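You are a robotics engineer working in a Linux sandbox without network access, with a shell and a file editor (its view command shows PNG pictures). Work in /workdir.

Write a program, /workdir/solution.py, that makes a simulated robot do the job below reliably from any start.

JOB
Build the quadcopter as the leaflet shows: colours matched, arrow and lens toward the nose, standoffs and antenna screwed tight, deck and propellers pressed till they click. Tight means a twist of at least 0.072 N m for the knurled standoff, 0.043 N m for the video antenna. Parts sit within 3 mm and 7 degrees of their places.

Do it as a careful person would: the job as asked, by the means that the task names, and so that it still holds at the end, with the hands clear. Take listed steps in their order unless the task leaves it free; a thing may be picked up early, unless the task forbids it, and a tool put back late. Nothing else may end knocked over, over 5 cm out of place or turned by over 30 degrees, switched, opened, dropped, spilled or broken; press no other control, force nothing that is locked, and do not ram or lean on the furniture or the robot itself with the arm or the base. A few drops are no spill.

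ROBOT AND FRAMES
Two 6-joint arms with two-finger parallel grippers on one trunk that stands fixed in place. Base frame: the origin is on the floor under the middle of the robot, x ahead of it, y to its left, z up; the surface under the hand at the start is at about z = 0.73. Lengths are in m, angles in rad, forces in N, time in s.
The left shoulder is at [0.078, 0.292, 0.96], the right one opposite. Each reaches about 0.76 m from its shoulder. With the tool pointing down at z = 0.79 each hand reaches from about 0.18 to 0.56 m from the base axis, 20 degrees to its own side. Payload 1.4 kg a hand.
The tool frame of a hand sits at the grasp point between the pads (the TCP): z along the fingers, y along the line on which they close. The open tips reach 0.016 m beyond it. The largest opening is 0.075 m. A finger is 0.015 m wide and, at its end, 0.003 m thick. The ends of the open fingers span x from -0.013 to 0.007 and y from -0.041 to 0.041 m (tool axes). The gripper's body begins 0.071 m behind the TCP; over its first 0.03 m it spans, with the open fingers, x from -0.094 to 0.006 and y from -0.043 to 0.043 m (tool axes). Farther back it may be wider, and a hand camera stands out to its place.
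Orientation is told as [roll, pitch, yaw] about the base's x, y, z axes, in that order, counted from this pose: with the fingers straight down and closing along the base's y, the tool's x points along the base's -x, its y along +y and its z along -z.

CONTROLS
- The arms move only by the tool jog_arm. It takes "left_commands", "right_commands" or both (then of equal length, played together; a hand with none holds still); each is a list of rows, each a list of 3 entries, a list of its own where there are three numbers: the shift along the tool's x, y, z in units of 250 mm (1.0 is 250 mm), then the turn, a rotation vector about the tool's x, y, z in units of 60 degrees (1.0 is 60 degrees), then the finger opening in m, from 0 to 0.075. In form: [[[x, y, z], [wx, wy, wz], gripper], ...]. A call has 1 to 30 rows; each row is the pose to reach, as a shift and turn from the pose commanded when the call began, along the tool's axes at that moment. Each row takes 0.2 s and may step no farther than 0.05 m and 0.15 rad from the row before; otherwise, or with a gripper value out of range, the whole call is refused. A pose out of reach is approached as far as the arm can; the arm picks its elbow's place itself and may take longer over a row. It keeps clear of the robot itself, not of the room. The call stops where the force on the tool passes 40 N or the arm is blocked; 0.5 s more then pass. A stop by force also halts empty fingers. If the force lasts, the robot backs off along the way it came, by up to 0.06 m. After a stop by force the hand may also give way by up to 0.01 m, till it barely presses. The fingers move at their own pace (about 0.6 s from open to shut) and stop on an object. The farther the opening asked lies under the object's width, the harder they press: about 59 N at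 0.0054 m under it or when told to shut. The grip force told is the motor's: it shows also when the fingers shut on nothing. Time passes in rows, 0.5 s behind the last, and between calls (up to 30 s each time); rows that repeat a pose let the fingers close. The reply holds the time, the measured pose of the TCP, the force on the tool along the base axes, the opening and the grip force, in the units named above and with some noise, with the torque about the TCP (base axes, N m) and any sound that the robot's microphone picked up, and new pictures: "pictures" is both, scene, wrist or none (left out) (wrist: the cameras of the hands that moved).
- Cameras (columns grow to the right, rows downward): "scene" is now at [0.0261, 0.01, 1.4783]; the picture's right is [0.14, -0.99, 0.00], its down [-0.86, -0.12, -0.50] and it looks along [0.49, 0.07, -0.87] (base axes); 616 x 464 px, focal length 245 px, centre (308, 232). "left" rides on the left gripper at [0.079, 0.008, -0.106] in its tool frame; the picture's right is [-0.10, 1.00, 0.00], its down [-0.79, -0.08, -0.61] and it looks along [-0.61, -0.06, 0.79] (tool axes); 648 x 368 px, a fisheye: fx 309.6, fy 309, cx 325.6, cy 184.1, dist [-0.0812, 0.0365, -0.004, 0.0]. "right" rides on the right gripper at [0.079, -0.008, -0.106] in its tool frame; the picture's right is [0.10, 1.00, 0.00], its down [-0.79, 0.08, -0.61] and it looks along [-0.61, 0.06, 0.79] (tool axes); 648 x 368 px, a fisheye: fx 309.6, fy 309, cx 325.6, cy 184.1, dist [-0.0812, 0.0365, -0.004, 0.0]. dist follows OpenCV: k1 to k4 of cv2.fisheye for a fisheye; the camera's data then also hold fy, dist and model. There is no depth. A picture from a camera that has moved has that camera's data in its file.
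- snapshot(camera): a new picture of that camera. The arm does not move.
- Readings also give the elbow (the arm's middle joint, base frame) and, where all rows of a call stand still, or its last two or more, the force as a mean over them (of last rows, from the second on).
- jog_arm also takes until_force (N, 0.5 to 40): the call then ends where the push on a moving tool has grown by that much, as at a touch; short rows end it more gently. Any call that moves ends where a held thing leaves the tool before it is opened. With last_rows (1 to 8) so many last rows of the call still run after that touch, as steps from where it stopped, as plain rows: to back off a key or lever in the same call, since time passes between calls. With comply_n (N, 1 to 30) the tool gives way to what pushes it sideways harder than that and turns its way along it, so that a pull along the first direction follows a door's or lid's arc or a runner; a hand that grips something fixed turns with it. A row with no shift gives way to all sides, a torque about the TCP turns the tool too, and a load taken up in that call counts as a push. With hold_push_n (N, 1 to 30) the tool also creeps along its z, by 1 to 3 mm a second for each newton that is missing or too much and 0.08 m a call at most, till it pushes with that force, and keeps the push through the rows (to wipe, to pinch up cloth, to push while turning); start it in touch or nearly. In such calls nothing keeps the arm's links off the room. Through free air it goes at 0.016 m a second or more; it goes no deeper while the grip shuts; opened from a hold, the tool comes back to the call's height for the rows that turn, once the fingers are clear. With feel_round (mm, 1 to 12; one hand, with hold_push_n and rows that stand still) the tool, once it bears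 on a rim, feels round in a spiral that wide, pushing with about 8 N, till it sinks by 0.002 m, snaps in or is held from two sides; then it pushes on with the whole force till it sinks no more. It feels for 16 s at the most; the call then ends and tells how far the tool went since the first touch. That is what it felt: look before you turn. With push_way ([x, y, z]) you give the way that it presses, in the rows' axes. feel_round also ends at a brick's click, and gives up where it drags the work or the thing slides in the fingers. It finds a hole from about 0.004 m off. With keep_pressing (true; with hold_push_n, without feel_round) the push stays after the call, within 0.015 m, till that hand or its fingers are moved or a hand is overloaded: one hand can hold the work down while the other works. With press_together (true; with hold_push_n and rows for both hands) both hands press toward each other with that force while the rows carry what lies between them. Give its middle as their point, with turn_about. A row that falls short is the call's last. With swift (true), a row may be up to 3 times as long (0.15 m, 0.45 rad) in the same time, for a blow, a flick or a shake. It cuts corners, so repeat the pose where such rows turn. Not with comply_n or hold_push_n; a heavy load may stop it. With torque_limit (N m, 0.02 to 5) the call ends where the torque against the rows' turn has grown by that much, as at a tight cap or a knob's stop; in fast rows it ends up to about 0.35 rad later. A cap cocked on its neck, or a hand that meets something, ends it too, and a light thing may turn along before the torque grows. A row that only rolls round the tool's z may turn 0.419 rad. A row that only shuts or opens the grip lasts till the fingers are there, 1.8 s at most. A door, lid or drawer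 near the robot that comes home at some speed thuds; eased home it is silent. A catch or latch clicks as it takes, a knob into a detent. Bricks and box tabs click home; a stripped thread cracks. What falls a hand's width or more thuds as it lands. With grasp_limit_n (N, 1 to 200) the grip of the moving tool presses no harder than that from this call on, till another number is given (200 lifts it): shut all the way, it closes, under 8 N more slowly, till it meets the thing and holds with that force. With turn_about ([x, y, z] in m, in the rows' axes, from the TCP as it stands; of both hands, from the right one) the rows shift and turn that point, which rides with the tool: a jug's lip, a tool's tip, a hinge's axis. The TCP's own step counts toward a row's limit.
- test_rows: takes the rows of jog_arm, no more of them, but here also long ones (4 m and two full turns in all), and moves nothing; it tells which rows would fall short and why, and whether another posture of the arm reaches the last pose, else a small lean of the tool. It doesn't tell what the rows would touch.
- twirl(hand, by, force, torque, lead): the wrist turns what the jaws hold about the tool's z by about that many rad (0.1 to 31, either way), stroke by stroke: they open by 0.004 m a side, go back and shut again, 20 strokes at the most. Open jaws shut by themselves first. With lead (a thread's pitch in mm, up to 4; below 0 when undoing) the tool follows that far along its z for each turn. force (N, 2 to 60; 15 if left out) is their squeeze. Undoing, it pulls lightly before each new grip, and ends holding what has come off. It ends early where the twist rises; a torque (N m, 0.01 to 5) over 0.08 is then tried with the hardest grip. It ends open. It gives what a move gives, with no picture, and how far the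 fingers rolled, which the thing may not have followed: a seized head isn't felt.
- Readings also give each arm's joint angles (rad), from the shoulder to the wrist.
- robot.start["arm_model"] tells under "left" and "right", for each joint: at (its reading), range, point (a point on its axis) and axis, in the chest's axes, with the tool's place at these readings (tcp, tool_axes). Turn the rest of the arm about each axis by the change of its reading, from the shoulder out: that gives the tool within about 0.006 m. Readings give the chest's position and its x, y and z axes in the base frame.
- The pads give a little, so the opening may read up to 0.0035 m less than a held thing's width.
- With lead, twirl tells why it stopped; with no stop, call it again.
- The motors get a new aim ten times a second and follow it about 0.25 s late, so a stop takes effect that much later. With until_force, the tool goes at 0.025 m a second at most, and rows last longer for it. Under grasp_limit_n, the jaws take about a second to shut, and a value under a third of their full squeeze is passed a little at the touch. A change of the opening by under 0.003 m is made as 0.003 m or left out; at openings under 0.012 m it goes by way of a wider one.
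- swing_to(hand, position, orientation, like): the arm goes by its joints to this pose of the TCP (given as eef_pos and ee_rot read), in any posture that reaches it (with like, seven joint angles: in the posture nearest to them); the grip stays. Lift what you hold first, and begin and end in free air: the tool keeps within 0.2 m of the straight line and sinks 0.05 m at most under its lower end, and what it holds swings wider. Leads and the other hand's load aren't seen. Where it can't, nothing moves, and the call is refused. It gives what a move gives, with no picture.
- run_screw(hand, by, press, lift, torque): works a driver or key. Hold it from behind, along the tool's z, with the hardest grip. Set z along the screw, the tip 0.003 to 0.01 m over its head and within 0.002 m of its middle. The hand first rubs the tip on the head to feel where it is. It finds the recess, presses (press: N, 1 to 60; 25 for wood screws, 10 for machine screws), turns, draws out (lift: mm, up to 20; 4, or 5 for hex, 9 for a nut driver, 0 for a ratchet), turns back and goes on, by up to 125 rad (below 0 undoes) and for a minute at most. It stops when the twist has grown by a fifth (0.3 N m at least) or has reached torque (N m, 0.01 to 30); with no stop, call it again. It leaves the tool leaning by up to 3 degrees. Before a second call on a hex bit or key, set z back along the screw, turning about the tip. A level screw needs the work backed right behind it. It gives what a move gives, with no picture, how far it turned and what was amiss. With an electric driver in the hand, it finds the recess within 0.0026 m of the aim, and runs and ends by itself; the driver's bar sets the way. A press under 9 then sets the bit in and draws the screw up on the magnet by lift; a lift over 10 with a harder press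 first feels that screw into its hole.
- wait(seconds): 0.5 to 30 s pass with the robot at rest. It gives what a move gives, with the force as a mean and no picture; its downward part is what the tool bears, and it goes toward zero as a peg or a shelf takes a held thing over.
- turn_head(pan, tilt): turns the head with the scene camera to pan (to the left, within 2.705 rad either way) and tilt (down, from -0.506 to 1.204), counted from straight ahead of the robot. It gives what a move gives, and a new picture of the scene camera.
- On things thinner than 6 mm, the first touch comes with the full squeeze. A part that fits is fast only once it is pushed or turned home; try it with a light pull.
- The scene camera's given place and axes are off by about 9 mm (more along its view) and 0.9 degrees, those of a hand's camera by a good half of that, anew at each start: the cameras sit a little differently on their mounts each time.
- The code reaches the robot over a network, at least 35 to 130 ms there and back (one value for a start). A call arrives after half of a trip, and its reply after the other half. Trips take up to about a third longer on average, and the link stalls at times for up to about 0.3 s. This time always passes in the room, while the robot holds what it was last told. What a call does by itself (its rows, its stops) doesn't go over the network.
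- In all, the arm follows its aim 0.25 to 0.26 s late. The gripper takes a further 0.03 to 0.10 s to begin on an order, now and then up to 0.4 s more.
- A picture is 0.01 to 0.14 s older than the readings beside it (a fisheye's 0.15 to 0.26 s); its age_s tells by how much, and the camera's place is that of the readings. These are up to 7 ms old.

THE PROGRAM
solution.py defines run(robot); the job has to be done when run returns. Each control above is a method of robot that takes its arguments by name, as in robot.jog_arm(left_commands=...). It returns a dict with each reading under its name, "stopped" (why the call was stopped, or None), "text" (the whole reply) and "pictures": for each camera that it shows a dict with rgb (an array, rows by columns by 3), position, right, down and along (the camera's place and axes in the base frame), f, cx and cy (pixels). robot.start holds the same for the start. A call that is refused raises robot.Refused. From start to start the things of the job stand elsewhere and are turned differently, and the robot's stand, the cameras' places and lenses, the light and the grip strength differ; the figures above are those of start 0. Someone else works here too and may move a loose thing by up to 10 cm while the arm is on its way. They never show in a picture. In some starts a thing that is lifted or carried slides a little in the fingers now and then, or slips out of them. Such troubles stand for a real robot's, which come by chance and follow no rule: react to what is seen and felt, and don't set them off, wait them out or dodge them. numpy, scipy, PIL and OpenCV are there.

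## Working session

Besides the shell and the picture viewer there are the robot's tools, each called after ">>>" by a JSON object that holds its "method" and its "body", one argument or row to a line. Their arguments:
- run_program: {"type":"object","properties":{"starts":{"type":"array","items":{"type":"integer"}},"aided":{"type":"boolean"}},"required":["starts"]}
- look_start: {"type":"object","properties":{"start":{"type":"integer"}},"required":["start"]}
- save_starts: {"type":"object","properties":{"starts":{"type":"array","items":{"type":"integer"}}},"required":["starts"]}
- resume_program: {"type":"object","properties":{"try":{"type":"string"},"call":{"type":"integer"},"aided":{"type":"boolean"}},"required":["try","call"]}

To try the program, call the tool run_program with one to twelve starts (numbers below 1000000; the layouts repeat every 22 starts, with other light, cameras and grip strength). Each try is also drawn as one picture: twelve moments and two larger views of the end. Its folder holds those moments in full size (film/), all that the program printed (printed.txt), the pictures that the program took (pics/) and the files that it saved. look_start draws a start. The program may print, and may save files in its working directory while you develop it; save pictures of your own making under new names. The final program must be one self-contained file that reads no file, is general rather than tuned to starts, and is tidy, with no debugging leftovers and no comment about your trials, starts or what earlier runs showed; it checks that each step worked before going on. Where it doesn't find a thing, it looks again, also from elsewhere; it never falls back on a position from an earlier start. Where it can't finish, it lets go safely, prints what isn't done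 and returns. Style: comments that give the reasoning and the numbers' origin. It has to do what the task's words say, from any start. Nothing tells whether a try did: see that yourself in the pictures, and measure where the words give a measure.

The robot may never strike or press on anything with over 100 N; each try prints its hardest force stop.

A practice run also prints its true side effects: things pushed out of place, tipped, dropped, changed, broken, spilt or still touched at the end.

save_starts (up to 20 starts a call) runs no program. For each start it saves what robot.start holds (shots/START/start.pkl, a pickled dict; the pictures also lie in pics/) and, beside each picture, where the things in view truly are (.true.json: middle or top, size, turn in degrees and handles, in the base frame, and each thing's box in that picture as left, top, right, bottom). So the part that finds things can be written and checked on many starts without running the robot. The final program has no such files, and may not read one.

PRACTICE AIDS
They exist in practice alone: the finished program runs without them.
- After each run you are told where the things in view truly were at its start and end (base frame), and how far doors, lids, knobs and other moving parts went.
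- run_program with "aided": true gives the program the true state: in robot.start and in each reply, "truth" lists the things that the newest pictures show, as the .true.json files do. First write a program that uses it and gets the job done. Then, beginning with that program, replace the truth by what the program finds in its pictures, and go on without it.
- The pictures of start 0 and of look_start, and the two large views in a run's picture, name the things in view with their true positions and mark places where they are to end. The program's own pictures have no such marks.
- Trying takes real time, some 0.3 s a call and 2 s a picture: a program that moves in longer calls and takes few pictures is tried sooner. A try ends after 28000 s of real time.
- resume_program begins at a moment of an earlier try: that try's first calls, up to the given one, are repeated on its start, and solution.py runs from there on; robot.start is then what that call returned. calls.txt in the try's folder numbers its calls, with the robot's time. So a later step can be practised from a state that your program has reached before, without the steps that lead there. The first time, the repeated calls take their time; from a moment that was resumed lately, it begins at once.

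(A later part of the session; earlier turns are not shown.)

```bash
cd /workdir && cat src/d_arm.py src/e_belief.py
```

```text
# ---------------------------------------------------------------------------
# The arms. Links and joint ranges are those of robot.start["arm_model"].
# ---------------------------------------------------------------------------

JOINT_LOW = np.array([-2.583, -1.536, 0.035, -1.536, 0.035, -2.059])
JOINT_HIGH = np.array([3.019, 2.059, 3.054, 1.536, 3.107, 2.059])
LINKS = np.array([(0.02, 0, 0), (0, 0, 0.264), (-0.06, 0, 0.245), (0, 0, 0.074), (0.044, 0, 0.1663)])
# The weights (N) that each joint bears: of the elbow, the two parts of the wrist, and the hand.
WEIGHTS = np.triu(np.ones((6, 4)), -1)[[0, 1, 2, 3, 4, 4]] * (12.3, 4.9, 3.9, 6.9)
# How far a joint trails its aim while it moves (rad): its friction over its stiffness.
TRAIL = np.array([0.0038, 0.011, 0.0065, 0.005, 0.006, 0.005])
WIDEST = 0.075
DOWN = np.diag([-1.0, 1.0, -1.0])  # the tool's axes with the fingers straight down
BALLS = np.r_[np.full(12, 0.042), 0.072, 0.042, 0.042]  # radii


class Arm:
    """The kinematics of one arm, its readings, and what it was last told."""

    def __init__(self, name, reply):
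        self.name = name
        self.side = 1 if name == "right" else -1
        self.base = np.array([0.06, -0.3 * self.side, 0.96])
        self.parked = np.array([-0.1 if name == "right" else -0.5, 0.1, 1.7, 1.25, np.pi / 2, 0])
        self.read(reply)
        self.aim, self.opening = self.q.copy(), min(self.gap, WIDEST)
        self.astray = False  # whether the robot has changed its aim by itself

    def chain(self, q):
        """Points on the six joint axes, the axes, and the tool's pose."""
        A = rot_z(self.side * q[..., 0])
        p = self.base + A @ LINKS[0]
        points, axes = [self.base + 0 * p], [self.side * A[..., 2]]
        for k in (1, 2, 3):
            points.append(p)
            axes.append(A[..., 1])
            A = A @ rot_y(q[..., k])
            p = p + A @ LINKS[k]
        B = A @ rot_x(self.side * (q[..., 4] - np.pi / 2)) @ rot_z(self.side * q[..., 5])
        axes += [self.side * A[..., 0], self.side * B[..., 2]]
        return np.stack(points + [p, p], axis=-2), np.stack(axes, axis=-2), pose(B, p + B @ LINKS[4])

    def forward(self, q):
        return self.chain(q)[2]

    def jacobian(self, q, point):
        points, axes, _ = self.chain(q)
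        return np.vstack([np.cross(axes, point - points).T, axes.T])

    def loads(self, q):
        """Roughly, the torques of the arm's weight, taken to sit at the elbow, the wrist and the hand."""
        points, axes, T = self.chain(q)
        masses = np.concatenate([points[..., 2:5, :], (T @ (-0.03, 0, -0.1, 1))[..., None, :3]], axis=-2)
        moments = WEIGHTS @ masses - WEIGHTS.sum(axis=1)[:, None] * points
        return moments[..., 0] * axes[..., 1] - moments[..., 1] * axes[..., 0]

    def balls(self, q):
        """The middles of balls that cover the arm from the shoulder to the wrist, then the palm, the camera and the fingers."""
        points, axes, T = self.chain(q)
        shoulder, elbow, fourth, wrist = (points[..., k, :] for k in (1, 2, 3, 4))
        links = [a + (b - a) * k / 4 for a, b in ((shoulder, elbow), (elbow, fourth)) for k in range(4)]
        hand = [(T @ (x, 0, z, 1))[..., :3] for x, z in ((-0.044, -0.085), (0.07, -0.113), (-0.01, -0.02))]
        return np.stack([shoulder - 0.06 * UP] + links + [fourth, wrist, wrist - 0.063 * self.side * axes[..., 4, :]] + hand, axis=-2)

    def inverse(self, T):
        """The elbow-up joint angles for a tool pose; out of reach, the elbow is straight."""
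        wrist = T[..., :3, 3] - T[..., :3, :3] @ LINKS[4] - self.base
        heading = np.arctan2(wrist[..., 1], wrist[..., 0])
        M = rot_z(-heading) @ T[..., :3, :3]
        pitch = np.arctan2(M[..., 0, 2], M[..., 2, 2]) % (2 * np.pi)
        out = np.hypot(wrist[..., 0], wrist[..., 1]) - LINKS[0, 0] - LINKS[3, 2] * np.sin(pitch)
        up = wrist[..., 2] - LINKS[3, 2] * np.cos(pitch)
        a, b = LINKS[1, 2], np.hypot(LINKS[2, 0], LINKS[2, 2])
        bend = np.arccos(np.clip((out * out + up * up - a * a - b * b) / (2 * a * b), -1, 1))
        shoulder = np.arctan2(out, up) - np.arctan2(b * np.sin(bend), a + b * np.cos(bend))
        elbow = bend + np.arctan2(-LINKS[2, 0], LINKS[2, 2])
        return np.stack([self.side * heading, shoulder, elbow, pitch - shoulder - elbow,
                         np.pi / 2 - self.side * np.arcsin(np.clip(M[..., 1, 2], -1, 1)),
                         self.side * np.arctan2(M[..., 1, 0], M[..., 1, 1])], axis=-1)

    def read(self, reply):
        """The joints read in steps of 1.5 mrad; the TCP's place, given to 0.1 mm, refines them."""
        q = np.delete(reply[self.name + "_joint angles"], 2)
        p = self.forward(q)[:3, 3]
        J = self.jacobian(q, p)[:3]
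        miss = np.array(reply[self.name + "_eef_pos"]) - p
        self.q = q + J.T @ np.linalg.solve(J @ J.T + np.eye(3) * 0.1 ** 2, miss)
        self.gap = reply[self.name + "_finger_gap"]
        self.squeeze = reply[self.name + "_finger_force"]
        self.force = np.array(reply.get(self.name + "_mean force") or reply[self.name + "_ft_force"])
        self.torque = np.array(reply[self.name + "_wrist_torque"])

    def aims_along(self, path):
        """Aims that draw each joint along the path against its friction; one that is there is left alone."""
        aims, aim, at = [], np.clip(self.aim, self.q - TRAIL, self.q + TRAIL), self.q
        for q in path:
            moves = np.abs(q - at) > 0.0005
            aim = np.where(moves, q + np.sign(q - at) * TRAIL, aim)
            at = np.where(moves, q, at)
            aims.append(aim)
        return aims

    def learn(self, step):
        """The robot doesn't tell its aim, but in free air that lies just ahead of each joint's last step."""
        aim = np.where(np.abs(step) < 0.003, np.clip(self.aim, self.q - TRAIL, self.q + TRAIL), self.q + np.sign(step) * TRAIL)
        self.aim = self.aim + (1.0 if self.astray else 0.6) * (aim - self.aim)
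        self.astray = False

    def fill(self, aims):
        """The aims with more between them, so that no row passes 0.05 m or 0.15 rad."""
        rows, last = [], self.aim
        for aim in aims:
            for n in range(1, 200):
                between = np.linspace(last, aim, n + 1)
                poses = self.forward(between)
                steps = np.array([step_between(A, B) for A, B in zip(poses, poses[1:])]).reshape(-1, 2, 3)
                if (np.linalg.norm(steps, axis=2) < (0.048, 0.144)).all():
                    break
            rows += list(between[1:])
            last = aim
        return rows

    def rows(self, aims, opening):
        poses = inv(self.forward(self.aim)) @ self.forward(np.array(aims))
        return [[(T[:3, 3] / 0.25).tolist(), (vector_of(T[:3, :3]) / (60 * DEG)).tolist(), float(opening)]
                for T in poses]


# ---------------------------------------------------------------------------
# One Kalman filter holds the errors of everything that is not known exactly:
# the joints' zeros, the cameras' mounts, and the pose of each thing relative to
# what carries it. So every picture improves the hands' calibration as well.
# ---------------------------------------------------------------------------

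TABLE = 0.73


def spread(xy, z, tilt, yaw):
    """A pose's covariance from standard deviations in mm and degrees."""
    return np.diag(np.array([xy * MM, xy * MM, z * MM, tilt * DEG, tilt * DEG, yaw * DEG]) ** 2)


def lever(by):
    """Takes a small motion to the same motion told at a point that lies so far off."""
    A = np.eye(6)
    A[:3, 3:] = np.cross(np.eye(3), by).T
    return A


def twice(R):
    return np.kron(np.eye(2), R)


class Belief:
    def __init__(self):
        self.P = np.zeros((0, 0))
        self.bodies = []

    def enter(self, body, covariance):
        n, m = len(self.P), len(covariance)
        self.P = np.pad(self.P, (0, m))
        self.P[n:, n:] = covariance
        self.bodies.append(body)
        return slice(n, n + m)

    def update(self, H, information, pull):
        """Takes in a measurement of H x, given as its information matrix and vector."""
        PH = self.P @ H.T
        gain = PH @ np.linalg.inv(np.eye(len(H)) + information @ H @ PH)
        P = self.P - gain @ information @ PH.T
        self.P = (P + P.T) / 2
        step = gain @ pull
        for body in self.bodies:
            body.correct(step[body.index])

    def save(self):
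        return self.P.copy(), [dict(vars(body)) for body in self.bodies]

    def restore(self, saved):
        self.P = saved[0].copy()
        for body, state in zip(self.bodies, saved[1]):
            vars(body).update(state)

    def transform(self, index, rows):
        """The errors at index become rows times all the errors."""
        self.P[index] = rows @ self.P
        self.P[:, index] = self.P @ rows.T


class Body:
    """Something rigid that stands in the room (parent None) or is carried by another body."""

    def __init__(self, belief, parent, local, covariance):
        self.belief, self.parent, self.local = belief, parent, local
        self.index = belief.enter(self, covariance)

    @property
    def pose(self):
        return self.local if self.parent is None else self.parent.pose @ self.local

    def correct(self, step):
        self.local = moved(self.local, step)

    def axes(self):
        return np.eye(6) if self.parent is None else twice(self.parent.pose[:3, :3])

    def motion(self, point):
        """How the errors move this body, at that point and in base axes."""
        H = np.zeros((6, len(self.belief.P))) if self.parent is None else self.parent.motion(point)
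        H[:, self.index] += lever(point - self.pose[:3, 3]) @ self.axes()
        return H

    def attach(self, parent):
        T = self.pose
        H = self.motion(T[:3, 3]) - (0 if parent is None else parent.motion(T[:3, 3]))
        self.parent, self.local = parent, T if parent is None else inv(parent.pose) @ T
        self.belief.transform(self.index, self.axes().T @ H)

    def loosen(self, covariance):
        """It may have moved by that much, in base axes."""
        self.belief.P[self.index, self.index] += self.axes().T @ covariance @ self.axes()

    def put(self, parent, T, covariance):
        """Forgets what was known of the pose."""
        self.parent, self.local = parent, T if parent is None else inv(parent.pose) @ T
        self.belief.P[self.index] = 0
        self.belief.P[:, self.index] = 0
        self.loosen(covariance)


class Thing(Body):
    def __init__(self, belief, kind):
        super().__init__(belief, None, np.eye(4), np.zeros((6, 6)))
        self.kind, self.shape = kind, SHAPES[kind]
        self.found = self.built = False
        self.quality = 0.0

    @property
    def middle(self):
        return apply(self.pose, self.shape.middle)

    def pieces(self):
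        return [(self.shape, self.pose)]


# The hand cameras' nominal mounts, as the task gives them.
def mount_of(side):
    R = rot_z(-side * 5.6 * DEG) @ rot_y(-37.75 * DEG) @ rot_z(np.pi / 2)
    return pose(R, (0.0795, -side * 0.0078, -0.106))


class Hand:
    """Where a hand truly is. Its arm's readings leave out the joints' zeros, how they bend under
    the arm's weight, the shoulder's true place, and a little sway that changes with the posture.
    The sizes of these come from comparing pictures of known things with the readings."""

    BENDING = np.array([0.0009, 0.003, 0.017, 0.010])  # rad for each N m, joints 2 to 5
    DOUBT = np.diag(np.r_[np.array([0.4, 0.4, 0.4, 2, 1.5, 2]) * DEG, 0.0003, 0.001, 0.008, 0.008] ** 2)
    SWAY = spread(0.6, 0.6, 0.2, 0.2)

    def __init__(self, belief, arm):
        self.belief, self.arm, self.name = belief, arm, arm.name
        self.shoulder = Body(belief, None, pose(rot_y(-0.016), arm.base), spread(5, 4, 0.15, 0))
        self.errors = np.r_[np.zeros(6), self.BENDING, np.zeros(6)]
        self.index = belief.enter(self, block_diag(self.DOUBT, self.SWAY))
        self.q, self.gap = arm.q, arm.gap
        self.correct(0)
        self.camera = Body(belief, self, mount_of(arm.side), spread(4, 4, 0.4, 0.4))
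        self.white = self.held = None

    def correct(self, step):
        self.errors = self.errors + step
        self.pose = self.pose_at(self.q)

    def slack(self, q):
        """How the errors change the joint angles."""
        return np.c_[np.eye(6), np.diag(self.arm.loads(q))[:, 1:5]]

    def offsets(self, q):
        return self.errors[:6] + self.arm.loads(q) * np.r_[0, self.errors[6:10], 0]

    def pose_at(self, q):
        T = self.arm.forward(q + self.offsets(q))
        return moved(self.shoulder.local @ shifted(T, -self.arm.base), self.errors[10:])

    def joints_for(self, T):
        """The readings at which the tool is truly at T."""
        q = self.arm.inverse(shifted(inv(self.shoulder.local) @ moved(T, -self.errors[10:]), self.arm.base))
        return q - self.offsets(q - self.offsets(q))

    def motion(self, point):
        H, slack = self.shoulder.motion(point), self.slack(self.q)
        H[:, self.index] = np.c_[self.arm.jacobian(self.q + slack @ self.errors[:10], point) @ slack,
                                 lever(point - self.pose[:3, 3])]
        return H

    def stand(self, q, gap):
        travel = norm(q - self.q)
        self.q, self.gap = q, gap
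        keep = np.exp(-travel / 3 - (travel / 0.6) ** 2)
        sway = slice(self.index.stop - 6, self.index.stop)
        self.belief.P[sway] *= keep
        self.belief.P[:, sway] *= keep
        self.belief.P[sway, sway] += (1 - keep ** 2) * self.SWAY
        self.correct(np.r_[np.zeros(10), (keep - 1) * self.errors[10:]])

    def pieces(self):
        fingers = [(shape, self.pose @ pose(None, (0, side * self.gap / 2, 0))) for shape, side in zip(FINGERS, (1, -1))]
        return fingers + [(PALM, self.pose)]
```

```bash
cd /workdir && cat src/f_see.py src/b_paint.py
```

```text
# ---------------------------------------------------------------------------
# Pictures, and fitting a shape's edges to them.
# ---------------------------------------------------------------------------

TONES = np.array(list(PAINTS.values()))
GOOD = 0.5  # a fit's quality; true fits come to 0.6 to 0.9, false ones mostly under 0.4
SHARPEN_HUE = np.array([1, 2, 2], np.float32)  # hue tells things apart better than brightness: shadows lack it


class Lens:
    """A fisheye after OpenCV's model."""

    def __init__(self, data):
        self.f, self.centre, self.k = np.array([data["f"], data["fy"]]), np.array([data["cx"], data["cy"]]), data["dist"]
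        self.rows, self.columns = data["rgb"].shape[:2]
        self.grid = np.stack(np.meshgrid(np.arange(2, self.columns, 4), np.arange(2, self.rows, 4)), axis=-1) - 0.5
        flat = (self.grid - self.centre) / self.f
        angles = np.linspace(0, 1.5, 200)
        off = np.interp(np.linalg.norm(flat, axis=2), self.bent(angles), angles)[..., None]
        self.rays = np.concatenate([unit(flat) * np.sin(off), np.cos(off)], axis=2)

    def bent(self, t):
        return t * (1 + t * t * (self.k[0] + t * t * (self.k[1] + t * t * self.k[2])))

    def project(self, P):
        r = np.hypot(P[..., 0], P[..., 1]) + 1e-12
        scale = self.bent(np.minimum(np.arctan2(r, P[..., 2]), 1.5)) / r
        return np.stack([P[..., k] * scale * float(self.f[k]) + float(self.centre[k]) for k in (0, 1)], axis=-1)

    def shows(self, uv):
        """Some lenses draw a dark circle just beyond 305 px."""
        u, v = uv[..., 0] - float(self.centre[0]), uv[..., 1] - float(self.centre[1])
        return (np.abs(uv[..., 1] - self.rows / 2) < self.rows / 2 - 3) & (u * u + v * v < 305 ** 2)


def sample(image, uv, how=cv2.INTER_LINEAR):
    uv = uv.astype(np.float32)
    return cv2.remap(image, uv[..., 0], uv[..., 1], how, borderMode=cv2.BORDER_REPLICATE)


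def opponent(rgb):
    return cv2.transform(rgb, np.array([[1 / 3, 1 / 3, 1 / 3], [1, -1, 0], [0, 1, -1]], np.float32))


class Picture:
    """A hand camera's picture, with its colours relative to the table's around each pixel."""

    def __init__(self, hand, data):
        self.hand, self.q, self.gap = hand, hand.q, hand.gap
        self.rgb, self.lens = data["rgb"], Lens(data)
        self.small = cv2.resize(self.rgb.astype(np.float32), self.lens.grid.shape[1::-1], interpolation=cv2.INTER_AREA) + 1
        self.masks, self.beside = {}, []
        self.recall()

    def recall(self):
        """Sets the belief's hand where it was for this picture."""
        self.hand.stand(self.q, self.gap)
        self.camera = self.hand.camera.pose
        self.eye, self.back = self.camera[:3, 3], inv(self.camera)

    def project(self, points):
        return self.lens.project(apply(self.back, points))

    def covered(self, pieces):
        """Where these pieces are in the picture."""
        mask = np.zeros(self.rgb.shape[:2], np.uint8)
        for shape, T in pieces:
            for hull in shape.hulls:
                P = apply(self.back @ T, hull)
                P = P[P[:, 2] > 0.3 * np.linalg.norm(P, axis=1)]
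                if len(P) > 2:
                    cv2.fillConvexPoly(mask, cv2.convexHull(np.rint(self.lens.project(P)).astype(np.int32)), 1)
        return mask

    def free(self):
        """Where the hands hide nothing."""
        if "free" not in self.masks:
            self.masks["free"] = 1 - cv2.dilate(self.covered(self.hand.pieces() + self.beside), np.ones((7, 7), np.uint8))
        return self.masks["free"]

    def bare(self, near, far, wide):
        """Which cells of the small picture look past the hand at that part of the table."""
        rays = self.lens.rays @ self.camera[:3, :3].T
        at = self.eye + rays * ((self.eye[2] - TABLE) / np.maximum(-rays[..., 2:], 1e-3))
        hand = cv2.dilate(self.covered(self.hand.pieces())[2::4, 2::4], np.ones((3, 3), np.uint8))
        return (hand == 0) & self.lens.shows(self.lens.grid) & (at[..., 0] > near) & (at[..., 0] < far) & (np.abs(at[..., 1]) < wide)

    def develop(self):
        """Evens out colour cast, exposure and soft shadows by the pixels of the table's hue."""
        small = opponent(self.small / self.hand.white)
        level = np.log(small[..., 0])
        weight = self.bare(0.15, 0.95, 0.6) * np.exp(-(np.hypot(small[..., 1], small[..., 2]) / small[..., 0] / 0.045) ** 2) + 1e-6
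        order = np.argsort(level, axis=None)
        field = level.flat[order[np.searchsorted(np.cumsum(weight.flat[order]), weight.sum() / 2)]]
        for reach, tolerance in ((14, 0.45), (5, 0.25)):
            w = weight * np.exp(-((level - field) / tolerance) ** 2 / 2)
            field = field + cv2.GaussianBlur(w * (level - field), (0, 0), reach) / (cv2.GaussianBlur(w, (0, 0), reach) + 0.02)
        field = cv2.resize(np.exp(field).astype(np.float32), self.rgb.shape[1::-1])
        colour = opponent(self.rgb / self.hand.white / field[..., None])
        self.colour = np.dstack([cv2.GaussianBlur(colour[..., 0], (0, 0), 0.6), cv2.GaussianBlur(colour[..., 1:], (0, 0), 0.9)])
        self.level = np.log(self.colour[..., 0] + 0.05)
        self.hue = self.colour[..., 1:] / (self.colour[..., :1] + 0.25)
        self.bare_odds = self.density(0)
        return self

    def density(self, paint):
        top, side, sd, a, b, along, across = TONES[paint].astype(np.float32)
        turn = np.arctan2(b, a)
        off = cv2.transform(self.hue, np.c_[rot_z(-turn)[:2, :2], [-np.hypot(a, b), 0]] / [[along], [across]])
        light = (self.level - np.clip(self.level, min(top, side), max(top, side))) / sd
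        return (1 + (light ** 2 + off[..., 0] ** 2 + off[..., 1] ** 2) / 8) ** -5.5 / ((sd + abs(top - side) / 2.5) * along * across)

    def likeness(self, paint):
        """How surely each pixel has that paint rather than the table's or some other, from 0 to 1."""
        if paint not in self.masks:
            odds = self.density(paint)
            self.masks[paint] = odds / (odds + (2 * self.bare_odds if paint else 0) + 6)
        return self.masks[paint]


def tone(paint, normal):
    """The colour expected of a face, and its spread."""
    top, side, sd, a, b, along, across = TONES[paint].T
    level = np.exp(np.where(paint == 0, top, side + (top - side) * np.clip(normal[:, 2], 0, 1)))
    return np.c_[level - 0.05, a * (level + 0.2), b * (level + 0.2)], np.c_[sd * level, along * (level + 0.2), along * (level + 0.2)]


def clearness(step):
    """How well a step in colour of that size stands out from the grain."""
    return step ** 2 / (step ** 2 + 0.09 ** 2)


class Outline:
    """The edges of some pieces that a picture should show, as points about 3 px apart."""

    def __init__(self, picture, pieces, others, apart=3.0):
        f = picture.lens.f[0]
        points, normals = [], []
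        for shape, T in pieces:
            P = apply(T, shape.points)
            distance = np.linalg.norm(P - picture.eye, axis=1)
            ray = (P - picture.eye) / distance[:, None]
            facing = np.einsum("nkj,nj->nk", shape.sides, ray @ T[:3, :3]) < 0
            across = np.cross(ray, shape.tangents @ T[:3, :3].T)
            length = np.linalg.norm(across, axis=1)
            keep = ((facing[:, 0] != facing[:, 1]) | (shape.sharp & facing[:, 0])) & (length > 0.25)
            keep &= shape.rank < shape.spacing * length * f / distance / apart
            points.append(P[keep])
            normals.append(across[keep] / length[keep, None])
        P, across = np.vstack(points), np.vstack(normals)
        keep = picture.lens.shows(picture.project(P))
        P, across = P[keep], across[keep]
        distance = np.linalg.norm(P - picture.eye, axis=1)
        ray = (P - picture.eye) / distance[:, None]
        # Rays to either side tell which paints meet at each point, and whether it is hidden.
        self.steps = np.array([0, -0.9, 0.9, -2.5, 2.5])
        rays = unit(ray + across * self.steps[:, None, None] / f).reshape(-1, 3)
        own = cast(pieces, picture.eye, rays)
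        rest = cast(others, picture.eye, rays)
        mine = own[0] < rest[0]
        depth, paint = (np.where(mine, a, b).reshape(5, -1) for a, b in zip(own[:2], rest[:2]))
        normal = np.where(mine[:, None], own[2], rest[2]).reshape(5, -1, 3)
        differ = (paint[1] != paint[2]) | (((normal[1] * normal[2]).sum(axis=1) < 0.7) & (paint[1] != PAINT_NO["finger"]))
        keep = (depth[0] > distance - 0.0004) & differ & mine.reshape(5, -1)[1:3].any(axis=0)
        self.points, self.paint, self.mine = P[keep], paint[:, keep], mine.reshape(5, -1)[:, keep]
        self.gain = across[keep] * f / distance[keep, None]
        self.uv = picture.project(self.points)
        self.way = picture.project(self.points + across[keep] * distance[keep, None] / f) - self.uv
        (a, da), (b, db) = tone(paint[1, keep], normal[1, keep]), tone(paint[2, keep], normal[2, keep])
        self.contrast, self.doubt = b - a, np.hypot(da, db) + 0.02

    def __len__(self):
        return len(self.points)

    def slopes(self, centre):
        """Pixels across each edge for a small motion told at centre."""
        return np.c_[self.gain, np.cross(self.points - centre, self.gain)]

    def scan(self, picture, reach):
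        """Looks along each point's normal for steps in colour of the kind expected there."""
        offsets = np.arange(-reach - 1, reach + 1.01, 0.5)
        colour = sample(picture.colour, self.uv[:, None] + self.way[:, None] * offsets[:, None], cv2.INTER_CUBIC)
        step = colour[:, 4:] - colour[:, :-4]
        size = np.linalg.norm(step * SHARPEN_HUE, axis=2)
        seen, due = step / self.doubt[:, None], (self.contrast / self.doubt)[:, None]
        share = np.clip((seen * due).sum(axis=2) / ((due * due).sum(axis=2) + 1e-6), 0.3, 1.1)
        odd = ((seen - share[..., None] * due) ** 2).sum(axis=2) / share ** 2
        low, mid, high = size[:, :-2], size[:, 1:-1], size[:, 2:]
        self.offsets = offsets[3:-3] + np.clip(0.25 * (low - high) / np.minimum(low - 2 * mid + high, -1e-6), -0.25, 0.25)
        self.worth = ((mid >= low) & (mid > high)) * clearness(mid) * (0.05 + 0.95 / (1 + (odd[:, 1:-1] / 6) ** 2))
        self.brighter = np.sign(step[:, 1:-1, 0])

    def nearest(self, expected, sigma):
        """The best step near the expected offsets: where it is, its weight, and on which side it is brighter."""
        worth = self.worth * np.exp(-0.5 * ((self.offsets - expected[:, None]) / sigma) ** 2)
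        best = np.arange(len(self)), worth.argmax(axis=1)
        return self.offsets[best], worth[best], self.brighter[best]

    def agreement(self, picture, shifts):
        """How well the paints beside the edges agree with the picture, for each shift in pixels."""
        score, total = np.zeros(len(shifts)), 1e-9
        for own in (True, False):
            for paint in np.unique(self.paint[3:][self.mine[3:] == own]):
                k, i = np.nonzero((self.paint[3:] == paint) & (self.mine[3:] == own))
                uv = (self.uv[i] + self.way[i] * self.steps[3 + k, None])[::len(i) // 80 + 1]
                weight = np.sqrt(len(i)) * (1 if own else 0.6)
                score += weight * sample(picture.likeness(paint), uv + shifts[:, None]).mean(axis=1)
                total += weight
        return score / total


class Fit:
    """The pose of a rigid set of pieces in one picture, sought from T within the covariance S."""

    def __init__(self, picture, pieces, others, T, S):
        self.quality = self.support = self.paints = 0.0
        self.count, self.pose, self.shifted = 0, T, False
        local = [(shape, inv(T) @ where) for shape, where in pieces]

        def outline(apart=3.0):
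            return Outline(picture, [(shape, self.pose @ where) for shape, where in local], others, apart)

        edges = outline()
        if len(edges) < 10:
            return
        J = edges.slopes(T[:3, 3])
        doubt = np.sqrt(np.percentile(((J @ S) * J).sum(axis=1), 80))
        if doubt > 1.5:
            self.pose = self.slid(picture, edges, S)
        prior = np.linalg.inv(S + spread(0.2, 0.2, 0.2, 0.2))
        rounds = [(4, 3, 2.2), (2.2, 1.6, 1.2)] if doubt > 1.5 else [(2.2, 1.6, 1.2)]
        for sigmas in rounds + [(1.2, 0.9, 0.8, 0.8)]:
            edges = outline()
            if len(edges) < 10:
                return
            edges.scan(picture, int(2 * sigmas[0] + 2))
            J, before, x = edges.slopes(self.pose[:3, 3]), step_between(T, self.pose), np.zeros(6)
            for sigma in sigmas:
                offset, weight, brighter = edges.nearest(J @ x, sigma)
                # Blur in a picture with gamma moves all edges a little toward their dark or bright side.
                K = np.c_[J, brighter]
                A, b = (K.T * weight) @ K / (0.7 * sigma) ** 2, (K.T * weight) @ offset / (0.7 * sigma) ** 2
                A[6, 6] += 1 / 0.2 ** 2
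                self.bias = b[6] / A[6, 6]
                A, b = A[:6, :6] - np.outer(A[:6, 6], A[:6, 6]) / A[6, 6], b[:6] - A[:6, 6] * b[6] / A[6, 6]
                x = np.linalg.solve(A + prior, b - prior @ before)
            self.pose = moved(self.pose, x)
        self.information, self.pull = A, b + A @ before
        self.count, self.edges = len(edges), edges
        due = clearness(0.7 * np.linalg.norm(edges.contrast * SHARPEN_HUE, axis=1))
        self.support = float(np.minimum(edges.nearest(J @ x, 1.0)[1], due) @ due / (due @ due))
        self.paints = float(edges.agreement(picture, np.zeros((1, 2)))[0])
        self.quality = np.sqrt(self.support * self.paints)

    def slid(self, picture, edges, S):
        """The pose after the likeliest shift across the line of sight."""
        middle = edges.points.mean(axis=0)
        flow = (picture.project(middle + np.eye(3) * 1e-4) - picture.project(middle)).T @ lever(middle - self.pose[:3, 3])[:3] / 1e-4
        C = flow @ S @ flow.T
        reach = min(3 * np.sqrt(C.diagonal().max()), 60)
        shifts = np.stack(np.meshgrid(*[np.linspace(-reach, reach, 2 * int(reach / 2.5) + 3)] * 2), axis=-1).reshape(-1, 2)
        cost = ((shifts @ np.linalg.inv(C)) * shifts).sum(axis=1)
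        shifts, cost = shifts[cost < 11], cost[cost < 11]
        best = shifts[np.argmax(edges.agreement(picture, shifts) - 0.006 * cost)]
        return moved(self.pose, S @ flow.T @ np.linalg.solve(C, best))


# ---------------------------------------------------------------------------
# Colours relative to the table's: log brightness of upper and of side faces and
# its spread; hue as red - green and green - blue, and its spread along and across.
# ---------------------------------------------------------------------------

PAINTS = {
    "table": (0.05, -0.25, 0.10, 0.000, 0.000, 0.020, 0.020),
    "black": (-0.86, -1.06, 0.21, -0.020, -0.090, 0.045, 0.030),
    "orange": (-0.35, -0.66, 0.22, 0.470, 0.280, 0.130, 0.035),
    "red": (-0.47, -0.80, 0.22, 0.660, -0.005, 0.180, 0.035),
    "blue": (-0.33, -0.67, 0.20, -0.220, -0.590, 0.140, 0.030),
    "steel": (-0.05, -0.30, 0.35, -0.020, -0.090, 0.070, 0.090),
    "brass": (-0.20, -0.40, 0.22, 0.170, 0.420, 0.090, 0.020),
    "grey": (-0.02, -0.25, 0.11, -0.050, -0.116, 0.022, 0.012),
    "green": (-0.64, -0.70, 0.20, -0.320, 0.190, 0.110, 0.070),
    "purple": (-0.29, -0.60, 0.17, 0.105, -0.560, 0.140, 0.022),
    "white": (0.36, -0.10, 0.13, -0.032, -0.078, 0.020, 0.012),
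    "yellow": (-0.10, -0.35, 0.18, 0.150, 0.550, 0.100, 0.020),
    "teal": (-0.29, -0.45, 0.18, -0.460, 0.035, 0.110, 0.030),
    "hole": (-1.00, -1.50, 0.30, -0.010, -0.030, 0.050, 0.035),
    "finger": (-0.85, -1.05, 0.28, -0.025, -0.070, 0.040, 0.020),
    "slate": (-0.50, -0.74, 0.22, -0.050, 0.010, 0.060, 0.050),
    "pack": (-0.52, -0.88, 0.14, -0.023, -0.065, 0.036, 0.016),
    "print": (0.32, 0.05, 0.18, -0.026, -0.048, 0.022, 0.012),
    "label": (0.48, 0.20, 0.16, -0.034, -0.125, 0.050, 0.025),
}
PAINT_NO = {name: i for i, name in enumerate(PAINTS)}
```

```bash
cd /workdir && cat src/g_find.py src/j_world.py
```

```text
# ---------------------------------------------------------------------------
# Finding things: the pictures are laid over each other on a chart of the table,
# each shape's view from above is tried all over it, and the best places are
# checked by fitting the shape's edges.
# ---------------------------------------------------------------------------

CELL = 0.003
LEVELS = np.array([0, 8, 16, 24, 36, 60]) * MM


def heights(shape, T, x, y):
    """The height and paint of a shape's top at these places; -1 and 0 beside it."""
    eye = apply(T, shape.middle) + 8 * UP
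    rays = unit(np.stack([x - eye[0], y - eye[1], np.full(x.shape, -8.0)], axis=-1)).reshape(-1, 3)
    depth, paint, _ = cast([(shape, T)], eye, rays)
    return np.where(depth < 9, eye[2] + depth * rays[:, 2], -1).reshape(x.shape), paint.reshape(x.shape)


def resting(shape, R):
    """The pose so turned with its middle over the origin and its lowest point at z = 0."""
    middle = R @ shape.middle
    return pose(R, (-middle[0], -middle[1], -(shape.corners @ R[2]).min()))


def pattern(shape, T):
    """For each paint seen from above, and for the table around: points on it, their levels, and its weight."""
    fine = max(0.0015, shape.radius / 50)
    x, y = np.meshgrid(*[np.arange(-shape.radius - 0.012, shape.radius + 0.012, fine)] * 2, indexing="ij")
    z, paint = heights(shape, T, x, y)
    beside = cv2.distanceTransform((z < 0).astype(np.uint8), cv2.DIST_L2, 3) * fine
    groups = []
    for k in np.unique(paint):
        mask = (paint == k) & (z < 0.09) if k else (beside > 0.004) & (beside < 0.006 + fine)
        inner = cv2.erode(mask.astype(np.uint8), np.ones((2, 2), np.uint8)) > 0
        if not k or inner.sum() * fine ** 2 > 20e-6:
            i = np.flatnonzero(inner if k else mask)
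            weight = len(i) ** 0.25
            i = i[np.argsort(np.arange(len(i)) * 0.618034 % 1)[:36]]
            groups.append((k, np.c_[x.flat[i], y.flat[i]], np.abs(z.flat[i][:, None] - LEVELS).argmin(axis=1), weight))
    return groups


class Chart:
    def __init__(self, pictures, low=(0.08, -0.72), high=(1.04, 0.72)):
        self.x, self.y = np.meshgrid(*[np.arange(a, b, CELL, dtype=np.float32) for a, b in zip(low, high)], indexing="ij")
        self.views, self.sights, self.layers = [], {}, {}
        self.beyond = np.zeros(self.x.shape, bool)
        for picture in pictures:
            picture.recall()
            self.views.append((picture, picture.back.astype(np.float32), picture.free()))

    def layer(self, paint, level):
        """How surely each cell has that paint at that level. Near views count most."""
        if level not in self.sights:
            points = np.dstack([self.x, self.y, np.full_like(self.x, TABLE + LEVELS[level])])
            self.sights[level] = []
            for picture, back, free in self.views:
                P = cv2.transform(points, back[:3])
                uv = picture.lens.project(P).astype(np.float32)
                weight = picture.lens.shows(uv) * sample(free, uv, cv2.INTER_NEAREST) * (0.16 / (P * P).sum(axis=2)) ** 3
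                self.sights[level].append((picture, uv, weight))
        if (paint, level) not in self.layers:
            total = sum(weight * sample(picture.likeness(paint), uv) for picture, uv, weight in self.sights[level])
            self.layers[paint, level] = (total + 0.005) / (sum(weight for _, _, weight in self.sights[level]) + 0.025)
        return self.layers[paint, level]

    def taken(self, things):
        mask = np.zeros(self.x.shape, np.uint8)
        for thing in things:
            for hull in thing.shape.hulls:
                cells = (apply(thing.pose, hull)[:, 1::-1] - (self.y[0, 0], self.x[0, 0])) / CELL
                cv2.fillConvexPoly(mask, cv2.convexHull(np.rint(cells).astype(np.int32)), 1)
        return cv2.dilate(mask, np.ones((3, 3), np.uint8)) > 0

    def bound(self, table):
        reach = SHAPES["table"].high + 0.005
        self.beyond = (np.abs(self.x - table[0]) > reach[0]) | (np.abs(self.y - table[1]) > reach[1])

    def places(self, kind, R, known, count):
        """The best few (score, pose) for that kind, lying so turned, where no known thing is."""
        shape = SHAPES[kind]
        rest = resting(shape, R)
        groups, taken = pattern(shape, rest), self.taken(known)
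        main = max(groups[1:], key=lambda group: group[3])[0]
        pad = int(shape.radius / CELL) + 6
        stacks, possible = [], np.pad(np.ones(taken.shape, bool), pad)
        for paint, points, levels, _ in groups:
            used, levels[:] = np.unique(levels, return_inverse=True)
            if paint:
                stack = [np.where(taken | self.beyond, 0.2, self.layer(paint, level)) for level in used]
            else:
                stack = [np.where(taken | self.beyond, 0.6, np.minimum(self.layer(0, 0), 1.1 - self.layer(main, 0)))]
            stacks.append(np.pad(np.array(stack, np.float32), ((0, 0), (pad, pad), (pad, pad))))
            reach = 2 * int(np.linalg.norm(points, axis=1).min() / CELL) + 5
            possible &= cv2.dilate(stacks[-1].max(axis=0), np.ones((reach, reach), np.uint8)) > 0.4
        cells = np.flatnonzero(possible)
        period = 2 * np.pi / (SYMMETRY.get(kind, 1) if R[2, 2] > 0.9 else 1)
        yaws = np.arange(0, period, min(0.005 / shape.radius, 0.2))
        scores = np.zeros((len(yaws), len(cells)), np.float32)
        for (_, points, levels, weight), stack in zip(groups, stacks):
            for score, yaw in zip(scores, yaws):
                offsets = np.rint(points @ rot_z(yaw)[:2, :2].T / CELL).astype(int) @ (stack.shape[2], 1) + levels * stack[0].size
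                score += weight * np.log(sum(stack.take(cells + offset) for offset in offsets) / len(offsets) + 0.05)
        scores = np.exp(scores / sum(group[3] for group in groups)) - 0.05
        at = np.c_[np.unravel_index(cells, possible.shape)] * CELL + (self.x[0, 0], self.y[0, 0]) - pad * CELL
        best, found = scores.max(axis=0), []
        while len(found) < count and len(cells) and best.max() > 0.3:
            i = best.argmax()
            found.append((best[i], pose(rot_z(yaws[scores[:, i].argmax()]), (*at[i], TABLE)) @ rest))
            best[np.linalg.norm(at - at[i], axis=1) < 0.008 + shape.radius / 4] = 0
        return found

    def table(self):
        """The middle of the table's top: where a rectangle of its size has its colour inside its rim but not outside."""
        bare = self.layer(0, 0)
        size, band = np.rint((SHAPES["table"].high - SHAPES["table"].low)[:2] / CELL).astype(int), 6
        rim = np.zeros(size + 2 * band, np.float32)
        rim[band:-band] = rim[:, band:-band] = -1
        rim[band:-band, band:-band] = 1
        rim[2 * band:-2 * band, 2 * band:-2 * band] = 0
        i = np.unravel_index(cv2.filter2D(bare - 0.5, -1, rim, borderType=cv2.BORDER_CONSTANT).argmax(), bare.shape)
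        return np.array([self.x[i], self.y[i], TABLE])


def find_leaflet(pictures):
    """The pose at which the leaflet's figures are darkest against its blank spots."""
    spots = np.array([(0, y, z) for y, z in FIGURES + BLANKS]) @ LEAFLET_LEAN.T * MM
    best, reach = np.array([0.66, 0.0, 0.0]), np.array([0.2, 0.28, 0.5])
    for counts in ((41, 57, 17), (9, 9, 9)):
        tries = best + reach * np.stack(np.meshgrid(*[np.linspace(-1, 1, n) for n in counts]), axis=-1).reshape(-1, 3)
        c, s = np.cos(tries[:, 2:]), np.sin(tries[:, 2:])
        points = np.dstack([tries[:, :1] + c * spots[:, 0] - s * spots[:, 1], tries[:, 1:2] + s * spots[:, 0] + c * spots[:, 1],
                            TABLE + 0 * c + spots[:, 2]]).astype(np.float32).reshape(counts[0], -1, 3)
        total, weight = 0, 0.3
        for picture in pictures:
            picture.recall()
            if picture.camera[0, 2] > 0.4 and picture.eye[0] > 0.2:
                uv = picture.lens.project(cv2.transform(points, picture.back[:3]))
                seen = picture.lens.shows(uv) * sample(picture.free(), uv, cv2.INTER_NEAREST)
                darkness = cv2.GaussianBlur(picture.level, (0, 0), 12) - cv2.GaussianBlur(picture.level, (0, 0), 3)
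                total, weight = total + seen * np.clip(sample(darkness, uv), -0.08, 0.15), weight + seen
        darkness = (total / weight).reshape(len(tries), -1)
        score = darkness[:, :len(FIGURES)].mean(axis=1) - darkness[:, len(FIGURES):].mean(axis=1)
        best, reach = tries[score.argmax()], 3 * reach / counts
    return pose(rot_z(best[2]), (*best[:2], TABLE))


# ---------------------------------------------------------------------------
# What is known of the hands and the things.
# ---------------------------------------------------------------------------

STILL = np.zeros((6, 6))


def evidence(S, information, pull):
    """The log likelihood of a measurement of errors with the covariance S."""
    A = np.eye(6) + S @ information
    return (pull @ np.linalg.solve(A, S @ pull) - np.linalg.slogdet(A)[1]) / 2


def spins(kind):
    """The turns about its z that leave a thing the same."""
    return rot_z(np.linspace(0, 2 * np.pi, SYMMETRY.get(kind, 1), endpoint=False))


class World:
    def __init__(self, arms):
        self.belief = Belief()
        self.hands = [Hand(self.belief, arm) for arm in arms]
        self.things = [Thing(self.belief, kind) for kind, count in KINDS.items() for _ in range(count)]
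        self.frame, self.leaflet = self.all("frame")[0], Thing(self.belief, "leaflet")
        self.table = self.site = None

    def all(self, kind):
        return [thing for thing in self.things if thing.kind == kind]

    def known(self, *but):
        return [thing for thing in self.things + [self.leaflet] if thing.found and thing not in but]

    def other(self, hand):
        return self.hands[hand is self.hands[0]]

    def ground(self, *but):
        half = SHAPES["table"].high[:2] + (0.1, 0.15)
        ground = Ground([piece for thing in self.known(*but) for piece in thing.pieces()], self.table[:2] - half, self.table[:2] + half)
        ground.wall_in(self.table)
        return ground

    def fit(self, body, picture, pieces, others, slack, maybe=STILL):
        """Fits the pieces, which move with the body, and takes the result in if it is good.
        maybe: how far the body would have gone if something has moved it."""
        T = body.pose
        H = body.motion(T[:3, 3]) - picture.hand.camera.motion(T[:3, 3])
        S = H @ self.belief.P @ H.T
        fit = Fit(picture, pieces, others, T, S + slack + maybe)
        if fit.quality > GOOD:
            # Shapes and lenses aren't exact, however many edge points there are.
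            sight = fit.edges.points.mean(axis=0) - picture.eye
            floor = spread(0.1, 0.1, 0.25, 0.25)
            floor[:3, :3] += np.outer(sight, sight) * 0.004 ** 2
            less = np.linalg.inv(np.eye(6) + fit.information @ floor)
            measured = less @ fit.information, less @ fit.pull
            fit.shifted = evidence(S + maybe, *measured) > evidence(S, *measured) + 1
            if fit.shifted:
                body.loosen(maybe)
            self.belief.update(H, *measured)
        return fit

    def observe_fingers(self, picture):
        picture.recall()
        hand = picture.hand
        others = [piece for thing in self.known() if norm(thing.middle - hand.pose[:3, 3]) < 0.12 for piece in thing.pieces()]
        return self.fit(hand, picture, hand.pieces()[:2], hand.pieces()[2:] + others, spread(0.5, 0.5, 0.1, 0.1))

    def observe(self, thing, picture, maybe=STILL):
        """The frame is fitted along with all that is built on it."""
        picture.recall()
        along = [other for other in self.known(thing) if other.built and thing is self.frame]
        near = [other for other in self.known(thing, *along)
                if norm(other.middle - thing.middle) < other.shape.radius + thing.shape.radius + 0.06]
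        others = [piece for body in near + [picture.hand] for piece in body.pieces()] + picture.beside
        pieces = [piece for body in [thing] + along for piece in body.pieces()]
        return self.fit(thing, picture, pieces, others, spread(0.5, 0.5, 0.3, 0.3), maybe)

    def views(self, thing, pictures):
        """The pictures that show most of the thing from near enough, the best first."""
        points = apply(thing.pose, thing.shape.points[thing.shape.rank < 40 / len(thing.shape.rank)])
        worth = []
        for picture in pictures:
            picture.recall()
            uv = picture.project(points[None])
            share = (picture.lens.shows(uv) * sample(picture.free(), uv, cv2.INTER_NEAREST)).mean()
            distance = norm(picture.eye - thing.middle)
            worth.append(share / distance ** 2 if share > 0.45 and distance < 0.55 + thing.shape.radius else 0)
        return [pictures[i] for i in np.argsort(worth)[::-1] if worth[i]]

    def appraise(self, thing, T, covariance, pictures):
        """Tries the thing at T, and tells how well the best of these pictures bear that out."""
        thing.put(thing.parent, T, covariance)
        views = self.views(thing, pictures)[:3] if len(pictures) > 1 else pictures
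        qualities = sorted(self.observe(thing, picture).quality for picture in views)[-2:]
        return np.mean(qualities) if qualities else 0.0

    def choose(self, thing, poses, covariance, pictures, sure=1.0, least=GOOD):
        """Puts the thing at the one of these poses that the pictures show best, if any is good."""
        before, best, quality = self.belief.save(), None, least
        for T in poses:
            self.belief.restore(before)
            appraised = self.appraise(thing, T, covariance, pictures)
            if appraised > quality:
                best, quality = self.belief.save(), appraised
            if quality > sure:
                break
        self.belief.restore(best or before)
        return quality if best else 0.0

    def search(self, thing, chart, turns=None, count=8):
        """Looks all over the chart for the thing, lying in one of the given ways."""
        pictures, known = [view[0] for view in chart.views], [other for other in self.known(thing) if other.kind not in FIXED]
        usual = rests(thing.kind)[thing.kind == "standoff"]
        places = sorted((place for R in turns or [usual] for place in chart.places(thing.kind, R, known, count)), key=lambda place: -place[0])
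        poses = [T for score, T in places[:count] if score > places[0][0] - 0.2]
        covariance = spread(3, 3, 3, 4) if len(pictures) > 1 else spread(20, 0.5, 0.7, 6)
        thing.parent = None
        thing.quality = self.choose(thing, poses, covariance, pictures, 0.7)
        thing.found = thing.quality > 0
        if thing.found and thing.kind in LOOKALIKES:
            self.tell_apart(thing, covariance, pictures)
        return thing.found

    def tell_apart(self, thing, covariance, pictures):
        """Which of the ways round that look nearly alike it lies."""
        centre = pose(None, thing.shape.middle)
        poses = [thing.pose @ centre @ pose(R) @ inv(centre) for R in [np.eye(3)] + LOOKALIKES[thing.kind]]
        return self.choose(thing, poses, covariance, pictures)

    def overlapping(self, thing):
        """The other things that are over or under this one."""
        x, y, _ = apply(thing.pose, thing.shape.points[thing.shape.rank < 150 / len(thing.shape.rank)]).T
        return [other for other in self.known(thing) if norm(other.middle - thing.middle) < other.shape.radius + thing.shape.radius
                and (heights(other.shape, other.pose, x, y)[0] > 0).any()]

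    def lay(self, thing):
        """A thing that seems to rest on the bare table in one of its stable ways does so exactly."""
        T = thing.pose
        downs = np.vstack([spins(thing.kind) @ -R[2] for R in rests(thing.kind)])
        down = downs[np.argmin(downs @ T[2, :3])]
        height = ((thing.shape.corners - thing.shape.middle) @ down).max()
        miss = np.r_[TABLE + height - thing.middle[2], vector_of(swing(T[:3, :3] @ down, -UP))[:2]]
        H, noise = thing.motion(thing.middle)[2:5], np.diag(np.array([0.3 * MM, 0.3 * DEG, 0.3 * DEG]) ** 2)
        if miss @ np.linalg.solve(H @ self.belief.P @ H.T + 9 * noise, miss) < 20 and not self.overlapping(thing):
            self.belief.update(H, np.linalg.inv(noise), np.linalg.solve(noise, miss))

    def calibrate(self, pictures):
        """Sets the hands' errors by things that are easy to tell and lie flat, found in single pictures."""
        for hand in self.hands:
            cells = []
            for picture in pictures:
                if picture.hand is hand:
                    picture.recall()
                    cells.append(picture.small[picture.bare(0.33, 0.62, 0.42)])
            cells = np.vstack(cells)
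            hand.white = np.median(cells / cells.mean(axis=1, keepdims=True), axis=0).astype(np.float32)
        for picture in pictures:
            picture.recall()
            self.observe_fingers(picture.develop())
            chart, seen = None, 0
            for thing in sorted(self.things, key=lambda thing: not thing.found):
                if thing.found:
                    seen += bool(self.views(thing, [picture])) and self.observe(thing, picture).quality > GOOD
                elif thing.kind in LANDMARKS and seen < 3:
                    chart = chart or Chart([picture], picture.eye[:2] - (0.15, 0.33), picture.eye[:2] + (0.4, 0.33))
                    seen += self.search(thing, chart, count=1)

    def take_stock(self, pictures):
        self.calibrate(pictures)
        chart = Chart(pictures)
        self.table = chart.table()
        chart.bound(self.table)
        for thing in self.things:
            thing.found = False
        self.leaflet.put(None, find_leaflet(pictures), STILL)
        self.leaflet.found = True
        for thing in self.things:
            self.search(thing, chart)
        for thing in self.known(self.leaflet):
            self.lay(thing)
```

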